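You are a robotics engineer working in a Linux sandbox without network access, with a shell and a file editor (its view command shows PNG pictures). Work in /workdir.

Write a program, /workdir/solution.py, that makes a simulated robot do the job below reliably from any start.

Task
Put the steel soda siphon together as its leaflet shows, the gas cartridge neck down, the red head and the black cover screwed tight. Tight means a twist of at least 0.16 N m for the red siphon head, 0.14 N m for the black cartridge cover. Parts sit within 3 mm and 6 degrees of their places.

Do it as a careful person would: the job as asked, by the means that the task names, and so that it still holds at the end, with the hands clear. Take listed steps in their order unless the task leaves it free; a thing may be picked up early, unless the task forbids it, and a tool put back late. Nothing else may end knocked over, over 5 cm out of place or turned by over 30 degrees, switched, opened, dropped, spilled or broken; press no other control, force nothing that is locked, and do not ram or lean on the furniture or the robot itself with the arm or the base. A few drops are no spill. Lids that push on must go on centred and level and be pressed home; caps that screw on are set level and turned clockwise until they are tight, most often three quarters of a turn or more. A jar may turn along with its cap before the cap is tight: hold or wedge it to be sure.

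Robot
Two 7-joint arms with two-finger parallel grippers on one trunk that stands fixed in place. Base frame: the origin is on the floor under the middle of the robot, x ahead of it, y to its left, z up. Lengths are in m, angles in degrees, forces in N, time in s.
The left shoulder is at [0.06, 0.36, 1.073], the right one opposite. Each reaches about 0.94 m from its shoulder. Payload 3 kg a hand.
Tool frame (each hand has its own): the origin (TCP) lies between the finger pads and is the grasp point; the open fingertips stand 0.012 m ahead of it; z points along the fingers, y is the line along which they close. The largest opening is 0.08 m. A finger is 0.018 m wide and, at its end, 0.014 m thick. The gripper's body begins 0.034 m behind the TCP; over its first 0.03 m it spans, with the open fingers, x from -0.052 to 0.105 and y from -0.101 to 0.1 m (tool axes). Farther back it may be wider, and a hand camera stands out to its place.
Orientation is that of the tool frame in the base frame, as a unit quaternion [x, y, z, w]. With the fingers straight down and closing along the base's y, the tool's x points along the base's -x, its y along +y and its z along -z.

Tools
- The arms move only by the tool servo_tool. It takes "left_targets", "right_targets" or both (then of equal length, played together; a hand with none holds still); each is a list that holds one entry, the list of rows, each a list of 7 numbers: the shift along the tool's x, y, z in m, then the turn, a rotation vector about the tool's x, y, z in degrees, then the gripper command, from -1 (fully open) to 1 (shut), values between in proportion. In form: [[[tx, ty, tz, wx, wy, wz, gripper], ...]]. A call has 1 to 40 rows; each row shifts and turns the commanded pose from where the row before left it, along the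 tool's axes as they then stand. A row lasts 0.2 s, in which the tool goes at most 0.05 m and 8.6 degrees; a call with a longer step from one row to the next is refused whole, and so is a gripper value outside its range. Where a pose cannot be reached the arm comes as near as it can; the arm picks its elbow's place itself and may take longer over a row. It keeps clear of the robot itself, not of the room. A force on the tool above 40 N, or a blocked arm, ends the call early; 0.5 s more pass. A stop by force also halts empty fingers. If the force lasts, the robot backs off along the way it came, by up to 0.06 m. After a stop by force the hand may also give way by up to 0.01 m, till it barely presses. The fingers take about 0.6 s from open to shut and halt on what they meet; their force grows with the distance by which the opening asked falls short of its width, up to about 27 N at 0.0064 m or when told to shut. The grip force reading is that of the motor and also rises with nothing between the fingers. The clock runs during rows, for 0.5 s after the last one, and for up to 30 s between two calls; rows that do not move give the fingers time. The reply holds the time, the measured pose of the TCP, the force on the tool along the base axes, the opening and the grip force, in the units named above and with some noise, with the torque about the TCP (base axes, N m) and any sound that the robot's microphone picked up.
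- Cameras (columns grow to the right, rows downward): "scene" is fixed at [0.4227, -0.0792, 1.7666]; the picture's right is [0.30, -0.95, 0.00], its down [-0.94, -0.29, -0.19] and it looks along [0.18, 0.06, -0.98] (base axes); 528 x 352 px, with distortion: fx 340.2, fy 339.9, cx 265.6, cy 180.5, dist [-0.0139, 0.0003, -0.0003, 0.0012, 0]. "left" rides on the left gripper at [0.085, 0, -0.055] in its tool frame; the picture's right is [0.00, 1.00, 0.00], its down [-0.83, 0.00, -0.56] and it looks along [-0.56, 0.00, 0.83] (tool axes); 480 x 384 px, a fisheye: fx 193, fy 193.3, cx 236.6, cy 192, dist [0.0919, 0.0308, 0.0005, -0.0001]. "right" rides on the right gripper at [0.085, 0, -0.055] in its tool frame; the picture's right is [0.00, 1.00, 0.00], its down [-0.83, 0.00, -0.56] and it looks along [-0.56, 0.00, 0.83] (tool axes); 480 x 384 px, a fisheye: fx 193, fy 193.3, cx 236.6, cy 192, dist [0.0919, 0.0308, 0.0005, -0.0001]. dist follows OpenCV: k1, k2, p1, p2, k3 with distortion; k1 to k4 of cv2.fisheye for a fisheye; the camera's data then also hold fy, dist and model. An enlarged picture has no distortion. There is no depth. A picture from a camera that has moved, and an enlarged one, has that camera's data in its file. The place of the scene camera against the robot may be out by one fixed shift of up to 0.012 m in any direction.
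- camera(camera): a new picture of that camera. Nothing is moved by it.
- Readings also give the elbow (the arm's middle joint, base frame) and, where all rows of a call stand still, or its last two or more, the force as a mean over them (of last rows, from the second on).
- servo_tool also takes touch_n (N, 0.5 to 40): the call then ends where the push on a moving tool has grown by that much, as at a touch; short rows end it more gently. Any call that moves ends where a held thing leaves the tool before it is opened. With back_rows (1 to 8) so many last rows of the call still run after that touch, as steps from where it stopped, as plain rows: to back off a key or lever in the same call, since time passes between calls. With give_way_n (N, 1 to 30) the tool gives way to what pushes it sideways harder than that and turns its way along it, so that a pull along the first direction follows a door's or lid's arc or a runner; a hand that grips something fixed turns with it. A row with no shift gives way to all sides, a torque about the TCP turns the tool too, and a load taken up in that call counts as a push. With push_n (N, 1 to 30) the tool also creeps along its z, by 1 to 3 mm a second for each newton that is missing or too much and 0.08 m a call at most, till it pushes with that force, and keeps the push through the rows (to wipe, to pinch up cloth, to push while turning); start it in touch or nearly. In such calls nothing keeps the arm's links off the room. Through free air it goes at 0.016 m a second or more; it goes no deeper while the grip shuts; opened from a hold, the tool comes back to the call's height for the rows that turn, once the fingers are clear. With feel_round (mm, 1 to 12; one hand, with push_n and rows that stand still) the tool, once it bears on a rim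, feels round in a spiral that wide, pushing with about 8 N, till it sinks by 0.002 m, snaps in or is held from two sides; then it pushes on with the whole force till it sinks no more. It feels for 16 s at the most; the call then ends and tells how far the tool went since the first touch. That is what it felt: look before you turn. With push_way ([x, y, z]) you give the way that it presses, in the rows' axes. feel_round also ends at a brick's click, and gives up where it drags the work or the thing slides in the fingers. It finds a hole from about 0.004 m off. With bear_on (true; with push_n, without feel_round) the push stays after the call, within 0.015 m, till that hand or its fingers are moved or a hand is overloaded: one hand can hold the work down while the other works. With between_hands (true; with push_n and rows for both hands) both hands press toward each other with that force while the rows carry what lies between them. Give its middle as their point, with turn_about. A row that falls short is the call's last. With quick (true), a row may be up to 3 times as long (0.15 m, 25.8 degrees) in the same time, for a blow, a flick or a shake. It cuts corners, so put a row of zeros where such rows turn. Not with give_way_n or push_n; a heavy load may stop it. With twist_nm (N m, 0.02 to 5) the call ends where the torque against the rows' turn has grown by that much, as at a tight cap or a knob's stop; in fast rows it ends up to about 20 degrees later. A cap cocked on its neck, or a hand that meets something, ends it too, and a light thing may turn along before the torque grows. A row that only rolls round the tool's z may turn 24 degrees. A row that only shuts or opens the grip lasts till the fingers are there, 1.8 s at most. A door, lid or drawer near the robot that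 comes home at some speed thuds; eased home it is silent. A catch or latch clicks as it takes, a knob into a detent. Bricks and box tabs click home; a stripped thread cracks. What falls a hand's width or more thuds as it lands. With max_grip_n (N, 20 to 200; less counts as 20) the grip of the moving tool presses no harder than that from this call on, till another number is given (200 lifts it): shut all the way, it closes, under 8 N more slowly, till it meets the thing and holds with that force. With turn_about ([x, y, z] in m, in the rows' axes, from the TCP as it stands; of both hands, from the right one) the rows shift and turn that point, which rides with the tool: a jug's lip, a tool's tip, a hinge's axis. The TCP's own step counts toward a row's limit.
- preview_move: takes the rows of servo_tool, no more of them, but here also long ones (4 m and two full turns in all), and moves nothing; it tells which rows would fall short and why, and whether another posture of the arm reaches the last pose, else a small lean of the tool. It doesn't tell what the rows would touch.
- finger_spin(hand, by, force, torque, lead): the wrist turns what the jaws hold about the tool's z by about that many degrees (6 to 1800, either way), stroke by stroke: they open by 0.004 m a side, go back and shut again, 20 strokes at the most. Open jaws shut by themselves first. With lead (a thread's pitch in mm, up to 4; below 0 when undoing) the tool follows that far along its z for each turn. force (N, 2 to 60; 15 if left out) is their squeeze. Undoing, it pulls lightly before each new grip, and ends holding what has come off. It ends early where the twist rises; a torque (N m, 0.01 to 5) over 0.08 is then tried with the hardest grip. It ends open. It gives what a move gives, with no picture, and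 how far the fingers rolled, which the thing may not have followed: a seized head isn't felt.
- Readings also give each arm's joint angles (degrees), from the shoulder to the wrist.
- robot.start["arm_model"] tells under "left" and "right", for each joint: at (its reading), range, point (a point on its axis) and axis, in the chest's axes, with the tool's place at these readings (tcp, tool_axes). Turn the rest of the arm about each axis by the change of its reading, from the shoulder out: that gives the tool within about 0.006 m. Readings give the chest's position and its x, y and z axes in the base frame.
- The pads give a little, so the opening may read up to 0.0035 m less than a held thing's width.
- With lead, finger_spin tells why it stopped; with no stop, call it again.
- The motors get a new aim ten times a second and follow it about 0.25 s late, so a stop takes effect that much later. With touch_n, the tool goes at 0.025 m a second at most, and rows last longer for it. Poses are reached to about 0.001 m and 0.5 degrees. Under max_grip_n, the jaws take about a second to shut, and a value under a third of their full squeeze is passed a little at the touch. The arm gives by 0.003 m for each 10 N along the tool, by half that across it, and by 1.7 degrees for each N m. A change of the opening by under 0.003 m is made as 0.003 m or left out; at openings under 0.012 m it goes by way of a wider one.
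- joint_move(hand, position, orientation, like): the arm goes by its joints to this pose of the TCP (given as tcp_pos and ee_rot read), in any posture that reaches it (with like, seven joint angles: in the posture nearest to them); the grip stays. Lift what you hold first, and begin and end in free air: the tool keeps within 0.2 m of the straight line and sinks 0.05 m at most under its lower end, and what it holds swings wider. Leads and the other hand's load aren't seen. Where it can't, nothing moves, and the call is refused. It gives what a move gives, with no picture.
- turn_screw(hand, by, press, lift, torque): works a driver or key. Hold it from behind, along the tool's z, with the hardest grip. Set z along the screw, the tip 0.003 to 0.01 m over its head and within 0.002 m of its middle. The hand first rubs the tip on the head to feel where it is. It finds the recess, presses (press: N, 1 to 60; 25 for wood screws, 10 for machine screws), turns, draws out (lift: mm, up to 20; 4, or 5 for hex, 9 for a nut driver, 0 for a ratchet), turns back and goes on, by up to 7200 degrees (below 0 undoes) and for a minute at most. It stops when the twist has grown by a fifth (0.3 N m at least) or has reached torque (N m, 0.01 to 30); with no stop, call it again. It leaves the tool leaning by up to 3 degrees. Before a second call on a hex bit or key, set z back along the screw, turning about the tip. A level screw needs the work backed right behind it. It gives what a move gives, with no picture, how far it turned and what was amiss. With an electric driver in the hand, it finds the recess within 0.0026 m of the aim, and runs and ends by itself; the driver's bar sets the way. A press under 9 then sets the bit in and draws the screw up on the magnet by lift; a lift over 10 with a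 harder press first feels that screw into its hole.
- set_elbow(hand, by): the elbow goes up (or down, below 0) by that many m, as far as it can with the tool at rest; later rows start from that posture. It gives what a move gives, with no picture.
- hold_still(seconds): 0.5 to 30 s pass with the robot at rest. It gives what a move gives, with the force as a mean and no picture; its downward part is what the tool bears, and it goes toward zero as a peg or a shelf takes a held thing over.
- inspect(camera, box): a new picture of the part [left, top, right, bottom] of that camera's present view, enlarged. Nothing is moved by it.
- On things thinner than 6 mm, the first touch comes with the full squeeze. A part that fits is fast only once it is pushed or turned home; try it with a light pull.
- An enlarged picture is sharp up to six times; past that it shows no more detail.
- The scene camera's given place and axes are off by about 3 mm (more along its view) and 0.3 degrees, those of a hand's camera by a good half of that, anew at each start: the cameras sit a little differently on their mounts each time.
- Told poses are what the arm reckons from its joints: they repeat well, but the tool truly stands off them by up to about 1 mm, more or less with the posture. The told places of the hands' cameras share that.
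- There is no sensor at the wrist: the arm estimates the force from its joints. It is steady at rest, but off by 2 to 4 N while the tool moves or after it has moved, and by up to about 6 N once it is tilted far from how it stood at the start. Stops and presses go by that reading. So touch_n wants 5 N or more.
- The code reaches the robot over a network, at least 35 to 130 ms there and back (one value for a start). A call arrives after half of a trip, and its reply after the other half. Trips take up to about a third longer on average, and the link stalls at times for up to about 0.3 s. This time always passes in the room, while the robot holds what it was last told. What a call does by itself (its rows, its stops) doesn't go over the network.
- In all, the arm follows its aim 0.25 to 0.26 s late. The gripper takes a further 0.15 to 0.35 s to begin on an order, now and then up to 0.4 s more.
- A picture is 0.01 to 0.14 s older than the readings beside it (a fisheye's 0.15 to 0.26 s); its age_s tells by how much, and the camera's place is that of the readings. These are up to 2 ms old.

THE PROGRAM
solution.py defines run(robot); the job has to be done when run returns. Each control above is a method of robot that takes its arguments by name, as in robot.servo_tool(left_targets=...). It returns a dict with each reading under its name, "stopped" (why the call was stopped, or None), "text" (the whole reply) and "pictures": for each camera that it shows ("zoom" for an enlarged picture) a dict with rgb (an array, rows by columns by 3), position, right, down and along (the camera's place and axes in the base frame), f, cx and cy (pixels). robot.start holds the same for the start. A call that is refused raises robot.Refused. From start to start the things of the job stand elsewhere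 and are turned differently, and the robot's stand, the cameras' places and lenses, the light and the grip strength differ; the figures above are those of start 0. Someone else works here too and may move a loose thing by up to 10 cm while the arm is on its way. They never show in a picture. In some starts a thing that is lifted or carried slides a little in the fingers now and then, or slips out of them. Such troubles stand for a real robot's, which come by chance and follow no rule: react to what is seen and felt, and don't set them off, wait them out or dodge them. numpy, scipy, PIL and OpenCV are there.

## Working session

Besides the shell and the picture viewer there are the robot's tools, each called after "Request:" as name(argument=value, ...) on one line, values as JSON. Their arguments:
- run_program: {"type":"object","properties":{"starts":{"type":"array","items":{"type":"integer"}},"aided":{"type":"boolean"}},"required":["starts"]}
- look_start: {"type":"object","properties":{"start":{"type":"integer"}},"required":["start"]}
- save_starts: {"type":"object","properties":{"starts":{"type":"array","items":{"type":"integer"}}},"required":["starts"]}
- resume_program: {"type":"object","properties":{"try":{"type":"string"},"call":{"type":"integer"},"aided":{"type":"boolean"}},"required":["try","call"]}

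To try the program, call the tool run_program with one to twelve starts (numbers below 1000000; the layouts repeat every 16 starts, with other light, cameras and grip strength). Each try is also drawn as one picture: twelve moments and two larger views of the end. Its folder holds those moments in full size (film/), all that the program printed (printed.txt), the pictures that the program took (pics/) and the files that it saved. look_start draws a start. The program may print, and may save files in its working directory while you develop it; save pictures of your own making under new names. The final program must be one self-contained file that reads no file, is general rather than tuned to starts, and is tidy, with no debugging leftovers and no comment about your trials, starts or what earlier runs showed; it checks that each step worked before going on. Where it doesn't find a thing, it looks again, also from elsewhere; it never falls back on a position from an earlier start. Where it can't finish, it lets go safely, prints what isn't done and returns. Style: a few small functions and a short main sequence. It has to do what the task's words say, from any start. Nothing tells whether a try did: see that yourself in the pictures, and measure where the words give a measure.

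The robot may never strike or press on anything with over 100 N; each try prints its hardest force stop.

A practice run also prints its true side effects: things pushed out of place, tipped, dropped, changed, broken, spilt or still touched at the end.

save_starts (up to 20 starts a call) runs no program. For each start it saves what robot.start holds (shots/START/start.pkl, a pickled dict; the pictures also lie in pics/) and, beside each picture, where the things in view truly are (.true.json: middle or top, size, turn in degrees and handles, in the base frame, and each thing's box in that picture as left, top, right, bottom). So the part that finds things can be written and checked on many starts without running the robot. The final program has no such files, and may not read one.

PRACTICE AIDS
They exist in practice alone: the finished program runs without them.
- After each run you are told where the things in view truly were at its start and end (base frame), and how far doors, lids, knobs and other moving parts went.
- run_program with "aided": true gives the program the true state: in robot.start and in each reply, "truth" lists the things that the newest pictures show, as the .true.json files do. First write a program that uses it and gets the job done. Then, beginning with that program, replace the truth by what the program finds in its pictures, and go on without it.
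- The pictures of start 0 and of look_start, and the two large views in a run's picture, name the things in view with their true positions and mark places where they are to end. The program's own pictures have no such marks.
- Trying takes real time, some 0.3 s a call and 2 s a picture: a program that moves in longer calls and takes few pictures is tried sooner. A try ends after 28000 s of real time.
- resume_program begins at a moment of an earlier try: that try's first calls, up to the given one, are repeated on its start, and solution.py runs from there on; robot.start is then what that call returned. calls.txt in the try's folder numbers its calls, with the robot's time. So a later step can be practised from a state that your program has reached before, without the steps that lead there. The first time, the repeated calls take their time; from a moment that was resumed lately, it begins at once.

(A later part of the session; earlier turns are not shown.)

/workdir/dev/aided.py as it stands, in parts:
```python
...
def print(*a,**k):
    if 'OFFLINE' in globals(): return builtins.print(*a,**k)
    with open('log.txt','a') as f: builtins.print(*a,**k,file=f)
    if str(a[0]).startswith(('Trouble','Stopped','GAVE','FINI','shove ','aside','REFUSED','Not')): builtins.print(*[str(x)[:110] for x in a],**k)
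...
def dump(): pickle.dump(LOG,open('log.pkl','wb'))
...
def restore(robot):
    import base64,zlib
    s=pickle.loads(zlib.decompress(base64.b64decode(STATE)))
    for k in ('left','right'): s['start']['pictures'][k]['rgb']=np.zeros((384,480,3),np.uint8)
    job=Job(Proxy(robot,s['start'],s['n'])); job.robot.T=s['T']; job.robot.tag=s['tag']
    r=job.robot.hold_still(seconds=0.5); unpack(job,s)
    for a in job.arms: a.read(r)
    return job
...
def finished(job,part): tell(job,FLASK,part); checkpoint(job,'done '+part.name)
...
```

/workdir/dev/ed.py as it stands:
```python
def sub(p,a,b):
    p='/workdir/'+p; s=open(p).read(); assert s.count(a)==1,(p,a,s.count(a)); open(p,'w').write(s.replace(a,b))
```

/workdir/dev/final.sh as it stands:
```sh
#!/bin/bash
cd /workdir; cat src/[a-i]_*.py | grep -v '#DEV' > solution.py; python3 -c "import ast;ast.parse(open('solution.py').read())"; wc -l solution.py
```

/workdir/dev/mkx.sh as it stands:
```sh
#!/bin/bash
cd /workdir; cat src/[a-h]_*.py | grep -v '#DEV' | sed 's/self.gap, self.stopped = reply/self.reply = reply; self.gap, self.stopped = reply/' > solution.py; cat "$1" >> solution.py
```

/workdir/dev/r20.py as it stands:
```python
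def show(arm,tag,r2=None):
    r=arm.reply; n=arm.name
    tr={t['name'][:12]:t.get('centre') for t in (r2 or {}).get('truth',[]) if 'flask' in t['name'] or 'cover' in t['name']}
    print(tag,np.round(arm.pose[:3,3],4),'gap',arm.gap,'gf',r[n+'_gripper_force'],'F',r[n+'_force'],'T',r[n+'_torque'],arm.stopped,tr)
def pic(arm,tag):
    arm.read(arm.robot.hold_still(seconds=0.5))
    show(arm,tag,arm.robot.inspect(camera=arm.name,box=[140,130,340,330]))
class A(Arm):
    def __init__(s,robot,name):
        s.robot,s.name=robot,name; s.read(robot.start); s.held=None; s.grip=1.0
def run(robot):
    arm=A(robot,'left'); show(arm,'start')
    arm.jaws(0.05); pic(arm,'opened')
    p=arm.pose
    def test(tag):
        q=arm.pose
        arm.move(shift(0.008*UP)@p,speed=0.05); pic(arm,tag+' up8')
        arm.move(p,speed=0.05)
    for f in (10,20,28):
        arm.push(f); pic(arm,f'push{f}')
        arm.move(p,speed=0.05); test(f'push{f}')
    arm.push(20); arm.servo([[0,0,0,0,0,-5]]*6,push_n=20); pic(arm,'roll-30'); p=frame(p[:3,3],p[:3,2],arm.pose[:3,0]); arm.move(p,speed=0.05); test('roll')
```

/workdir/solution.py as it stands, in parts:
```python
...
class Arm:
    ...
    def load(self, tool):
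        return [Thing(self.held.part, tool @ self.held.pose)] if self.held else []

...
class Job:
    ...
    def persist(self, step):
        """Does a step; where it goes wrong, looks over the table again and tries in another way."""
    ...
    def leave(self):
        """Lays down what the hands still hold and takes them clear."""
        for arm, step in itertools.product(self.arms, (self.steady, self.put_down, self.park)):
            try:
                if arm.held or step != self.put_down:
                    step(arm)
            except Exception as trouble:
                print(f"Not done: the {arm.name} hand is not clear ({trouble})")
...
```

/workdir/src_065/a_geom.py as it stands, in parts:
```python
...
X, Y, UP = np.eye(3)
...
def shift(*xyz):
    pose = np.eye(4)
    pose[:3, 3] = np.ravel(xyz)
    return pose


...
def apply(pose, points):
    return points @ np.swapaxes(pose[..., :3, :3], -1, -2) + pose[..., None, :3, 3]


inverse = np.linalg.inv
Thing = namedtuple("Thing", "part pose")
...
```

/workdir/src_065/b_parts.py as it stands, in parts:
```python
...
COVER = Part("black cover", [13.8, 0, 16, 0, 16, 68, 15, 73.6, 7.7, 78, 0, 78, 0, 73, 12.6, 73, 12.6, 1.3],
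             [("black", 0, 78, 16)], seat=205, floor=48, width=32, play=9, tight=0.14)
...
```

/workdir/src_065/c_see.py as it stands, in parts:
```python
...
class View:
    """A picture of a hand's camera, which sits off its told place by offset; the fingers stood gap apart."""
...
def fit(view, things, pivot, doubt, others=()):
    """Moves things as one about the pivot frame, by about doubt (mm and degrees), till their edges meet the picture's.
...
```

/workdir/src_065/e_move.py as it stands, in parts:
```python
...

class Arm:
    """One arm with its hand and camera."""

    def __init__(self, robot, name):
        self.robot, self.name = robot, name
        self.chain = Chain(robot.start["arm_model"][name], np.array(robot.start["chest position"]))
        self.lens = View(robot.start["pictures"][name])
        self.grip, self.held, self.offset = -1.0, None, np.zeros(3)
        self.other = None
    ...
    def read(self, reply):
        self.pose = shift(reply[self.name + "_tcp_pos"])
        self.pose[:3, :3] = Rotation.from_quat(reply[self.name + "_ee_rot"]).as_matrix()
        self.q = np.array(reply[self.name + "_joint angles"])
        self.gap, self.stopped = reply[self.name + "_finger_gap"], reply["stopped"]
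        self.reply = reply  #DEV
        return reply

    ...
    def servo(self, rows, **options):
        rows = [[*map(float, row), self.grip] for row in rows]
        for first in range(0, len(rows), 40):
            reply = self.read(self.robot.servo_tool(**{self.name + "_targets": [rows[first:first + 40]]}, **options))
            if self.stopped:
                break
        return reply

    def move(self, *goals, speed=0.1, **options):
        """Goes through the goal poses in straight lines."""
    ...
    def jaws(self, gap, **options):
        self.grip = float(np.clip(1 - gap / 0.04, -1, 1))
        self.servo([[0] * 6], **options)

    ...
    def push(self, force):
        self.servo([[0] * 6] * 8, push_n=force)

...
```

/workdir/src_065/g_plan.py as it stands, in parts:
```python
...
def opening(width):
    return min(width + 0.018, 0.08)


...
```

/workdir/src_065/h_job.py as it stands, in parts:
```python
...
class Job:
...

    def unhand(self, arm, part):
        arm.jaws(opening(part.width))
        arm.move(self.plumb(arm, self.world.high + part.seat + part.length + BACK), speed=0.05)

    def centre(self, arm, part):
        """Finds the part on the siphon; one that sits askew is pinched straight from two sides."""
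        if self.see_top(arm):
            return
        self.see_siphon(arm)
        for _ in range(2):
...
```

Request:
resume_program(try="065_start131", call=550, aided=true)

```text
start 131: the program ran to its end; ended at 940 s after 36 calls; force stops 0; side effects: ss cover is still touched; picture: runs/068_start131/film.png
truly, at the start (base frame, m): steel siphon flask middle [0.677, 0.096, 0.822], turned 23.0 degrees; white level sleeve middle [0.733, 0.208, 0.864], turned -89.0 degrees; blue riser tube middle [0.789, 0.209, 0.824], turned -89.0 degrees; siphon gasket middle [0.751, -0.095, 0.744], turned -176.0 degrees; brass gas valve middle [0.811, 0.074, 0.756], turned 162.0 degrees; gas cartridge middle [0.783, 0.025, 0.773], turned 71.0 degrees; red siphon head middle [0.547, 0.13, 0.76], turned -171.0 degrees; black cartridge cover middle [0.605, 0.236, 0.756], turned 65.0 degrees; empanada middle [0.597, 0.425, 0.759], turned -86.0 degrees; empanada middle [0.68, 0.425, 0.759], turned -93.0 degrees; baking tray middle [0.675, 0.425, 0.745], turned -90.0 degrees; empanada middle [0.763, 0.425, 0.759], turned -88.0 degrees; tube holder middle [0.761, 0.208, 0.81], turned -89.0 degrees; empanada box inner wall middle [0.675, 0.543, 0.741], turned to 0.0 degrees (shut 90.0, open 0.0); empanada box wall top middle [0.675, 0.568, 0.741], turned to -0.0 degrees (shut 90.0, open 0.0); empanada box left front ear middle [0.546, 0.592, 0.741], turned to -0.0 degrees (shut 90.0, open 0.0)
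truly, at the end (base frame, m): steel siphon flask middle [0.693, 0.086, 0.824], turned -56.0 degrees; red siphon head middle [0.694, 0.079, 0.926], turned 103.0 degrees; black cartridge cover middle [0.693, 0.08, 0.986], turned 163.0 degrees; tube holder middle [0.761, 0.208, 0.81], turned -89.0 degrees; cartridge holder middle [0.655, -0.015, 0.753], turned -90.0 degrees; soda siphon leaflet middle [1.005, 0.131, 0.873], turned -104.0 degrees; empanada middle [0.68, 0.425, 0.759], turned -93.0 degrees; empanada middle [0.763, 0.425, 0.759], turned -88.0 degrees; baking tray middle [0.675, 0.425, 0.745], turned -90.0 degrees; empanada middle [0.597, 0.425, 0.759], turned -86.0 degrees
truly, parts that move: empanada box inner wall turns from 90 (shut) to 0 (open) degrees: 0 at the start, 0 to 0 on the way, 0 at the end; empanada box wall top turns from 90 (shut) to 0 (open) degrees: -0 at the start, -0 to -0 on the way, -0 at the end; empanada box left front ear turns from 90 (shut) to 0 (open) degrees: -0 at the start, -0 to -0 on the way, -0 at the end
start [0.6926 0.0878 1.009 ] gap 0.0316 gf 34.9 F [0.9, -0.7, 0.0] T [0.0, 0.03, 0.05] None {}
opened [0.693  0.0883 1.0095] gap 0.0493 gf 0.1 F [0.0, 0.5, 1.4] T [0.11, -0.02, 0.02] None {'steel siphon': [0.692, 0.086, 0.824], 'black cartri': [0.689, 0.081, 0.986]}
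push10 [0.6934 0.0879 1.0096] gap 0.0493 gf 0.1 F [0.1, 1.1, 11.2] T [-0.01, 0.26, 0.09] None {'steel siphon': [0.692, 0.086, 0.824], 'black cartri': [0.689, 0.081, 0.986]}
push10 up8 [0.6924 0.0888 1.0098] gap 0.0493 gf 0.1 F [0.0, 0.6, -2.9] T [0.07, -0.11, 0.02] None {'steel siphon': [0.692, 0.086, 0.824], 'black cartri': [0.688, 0.082, 0.986]}
push20 [0.6946 0.0882 1.0092] gap 0.0493 gf 0.0 F [-1.3, 1.9, 19.5] T [-0.24, 0.31, -0.17] None {'steel siphon': [0.693, 0.086, 0.824], 'black cartri': [0.69, 0.081, 0.986]}
push20 up8 [0.6922 0.0878 1.0101] gap 0.0493 gf 0.0 F [0.7, 0.9, 5.3] T [-0.24, 0.09, 0.09] None {'steel siphon': [0.692, 0.086, 0.824], 'black cartri': [0.688, 0.081, 0.986]}
push28 [0.6943 0.0878 1.0091] gap 0.0493 gf 0.2 F [-1.3, 2.4, 27.4] T [-0.57, 0.37, -0.03] None {'steel siphon': [0.693, 0.086, 0.824], 'black cartri': [0.69, 0.081, 0.986]}
push28 up8 [0.6919 0.0888 1.0097] gap 0.0493 gf 0.0 F [0.1, 0.4, 14.9] T [-0.3, 0.12, -0.03] None {'steel siphon': [0.692, 0.086, 0.824], 'black cartri': [0.688, 0.082, 0.986]}
roll-30 [0.6933 0.0885 1.0093] gap 0.0493 gf 0.1 F [-0.6, 1.2, 18.5] T [-0.37, 0.15, 0.04] None {'steel siphon': [0.693, 0.086, 0.824], 'black cartri': [0.693, 0.08, 0.986]}
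roll up8 [0.6919 0.0894 1.0099] gap 0.0493 gf 0.0 F [0.3, 0.4, 7.6] T [-0.09, -0.06, -0.09] None {'steel siphon': [0.693, 0.086, 0.824], 'black cartri': [0.692, 0.081, 0.986]}
```

```bash
cd /workdir && python3 - <<'E'
s=open('dev/r20.py').read()
s=s[:s.index('def run')]+'''def run(robot):
    arm=A(robot,'left'); show(arm,'start')
    arm.push(28); pic(arm,'push28 shut')
    arm.grip=-0.25; arm.servo([[0]*6]*8,push_n=28); pic(arm,'opened under push')
    for ax,name in ((X,'x'),(Y,'y')):
        for sg in (1,-1):
            arm.servo([[0,0,0,*(sg*1.5*ax)]]*4); pic(arm,f'tilt {name}{sg}')
            arm.servo([[0,0,0,*(-sg*1.5*ax)]]*4); pic(arm,f'back')
'''
open('dev/r20.py','w').write(s)
E
dev/mkx.sh dev/r20.py
```

```text
(no output)
```

Request:
resume_program(try="065_start131", call=550, aided=true)

```text
start 131: the program ran to its end; ended at 936 s after 30 calls; force stops 0; side effects: ss cover is still touched; ss flask does not stay where it was left; ss tube does not stay where it was left; ss cartridge does not stay where it was left; ss cover does not stay where it was left; ss head does not stay where it was left; picture: runs/069_start131/film.png
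truly, at the start (base frame, m): steel siphon flask middle [0.677, 0.096, 0.822], turned 23.0 degrees; white level sleeve middle [0.733, 0.208, 0.864], turned -89.0 degrees; blue riser tube middle [0.789, 0.209, 0.824], turned -89.0 degrees; siphon gasket middle [0.751, -0.095, 0.744], turned -176.0 degrees; brass gas valve middle [0.811, 0.074, 0.756], turned 162.0 degrees; gas cartridge middle [0.783, 0.025, 0.773], turned 71.0 degrees; red siphon head middle [0.547, 0.13, 0.76], turned -171.0 degrees; black cartridge cover middle [0.605, 0.236, 0.756], turned 65.0 degrees; empanada middle [0.597, 0.425, 0.759], turned -86.0 degrees; empanada middle [0.68, 0.425, 0.759], turned -93.0 degrees; baking tray middle [0.675, 0.425, 0.745], turned -90.0 degrees; empanada middle [0.763, 0.425, 0.759], turned -88.0 degrees; tube holder middle [0.761, 0.208, 0.81], turned -89.0 degrees; empanada box inner wall middle [0.675, 0.543, 0.741], turned to 0.0 degrees (shut 90.0, open 0.0); empanada box wall top middle [0.675, 0.568, 0.741], turned to -0.0 degrees (shut 90.0, open 0.0); empanada box left front ear middle [0.546, 0.592, 0.741], turned to -0.0 degrees (shut 90.0, open 0.0)
truly, at the end (base frame, m): steel siphon flask middle [0.694, 0.085, 0.824], turned -60.0 degrees; red siphon head middle [0.693, 0.08, 0.926], turned 99.0 degrees; black cartridge cover middle [0.691, 0.081, 0.986], turned 133.0 degrees; tube holder middle [0.761, 0.208, 0.81], turned -89.0 degrees; cartridge holder middle [0.655, -0.015, 0.753], turned -90.0 degrees; soda siphon leaflet middle [1.005, 0.131, 0.873], turned -104.0 degrees; empanada middle [0.68, 0.425, 0.759], turned -93.0 degrees; empanada middle [0.763, 0.425, 0.759], turned -88.0 degrees; baking tray middle [0.675, 0.425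, 0.745], turned -90.0 degrees; empanada middle [0.597, 0.425, 0.759], turned -86.0 degrees
truly, parts that move: empanada box inner wall turns from 90 (shut) to 0 (open) degrees: 0 at the start, 0 to 0 on the way, 0 at the end; empanada box wall top turns from 90 (shut) to 0 (open) degrees: -0 at the start, -0 to -0 on the way, -0 at the end; empanada box left front ear turns from 90 (shut) to 0 (open) degrees: -0 at the start, -0 to -0 on the way, -0 at the end
start [0.6926 0.0878 1.009 ] gap 0.0316 gf 34.9 F [0.9, -0.7, 0.0] T [0.0, 0.03, 0.05] None {}
push28 shut [0.6942 0.0881 1.0088] gap 0.0316 gf 34.6 F [1.4, 0.9, 26.1] T [-0.14, 0.32, 0.03] None {'steel siphon': [0.694, 0.089, 0.823], 'black cartri': [0.693, 0.088, 0.985]}
opened under push [0.6943 0.0877 1.0092] gap 0.0493 gf 0.0 F [-1.4, 2.8, 27.8] T [-0.56, 0.57, -0.08] None {'steel siphon': [0.693, 0.086, 0.824], 'black cartri': [0.69, 0.081, 0.986]}
tilt x1 [0.693  0.0856 1.0111] gap 0.0493 gf 0.1 F [-2.8, 0.7, 32.1] T [-0.96, 0.94, -0.07] None {'steel siphon': [0.692, 0.085, 0.824], 'black cartri': [0.689, 0.079, 0.986]}
back [0.6949 0.0881 1.0092] gap 0.0493 gf 0.0 F [-0.4, 2.2, 28.8] T [-0.53, 0.42, 0.07] None {'steel siphon': [0.693, 0.086, 0.824], 'black cartri': [0.691, 0.081, 0.986]}
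tilt x-1 [0.6941 0.0884 1.0065] gap 0.0496 gf 0.4 F [0.0, 1.2, 23.9] T [-0.41, 0.44, 0.17] None {'steel siphon': [0.693, 0.086, 0.824], 'black cartri': [0.69, 0.082, 0.986]}
back [0.6944 0.0883 1.0091] gap 0.0493 gf 0.2 F [-1.3, 1.9, 28.6] T [-0.41, 0.44, -0.1] None {'steel siphon': [0.693, 0.086, 0.824], 'black cartri': [0.69, 0.081, 0.986]}
tilt y1 [0.6929 0.0881 1.0092] gap 0.0493 gf 0.0 F [-3.2, 2.3, 31.4] T [-0.22, 1.23, 0.07] None {'steel siphon': [0.694, 0.085, 0.824], 'black cartri': [0.689, 0.081, 0.986]}
back [0.6948 0.0873 1.0093] gap 0.0493 gf 0.2 F [-0.1, 0.9, 29.0] T [-0.41, 0.24, -0.05] None {'steel siphon': [0.694, 0.085, 0.824], 'black cartri': [0.691, 0.081, 0.986]}
tilt y-1 [0.6952 0.0879 1.0088] gap 0.0493 gf 0.0 F [1.0, 0.3, 28.1] T [-0.48, 0.29, 0.11] None {'steel siphon': [0.694, 0.085, 0.824], 'black cartri': [0.691, 0.081, 0.986]}
back [0.6951 0.0876 1.0091] gap 0.0493 gf 0.0 F [0.9, 0.6, 28.8] T [-0.34, 0.22, 0.04] None {'steel siphon': [0.694, 0.085, 0.824], 'black cartri': [0.691, 0.081, 0.986]}
```

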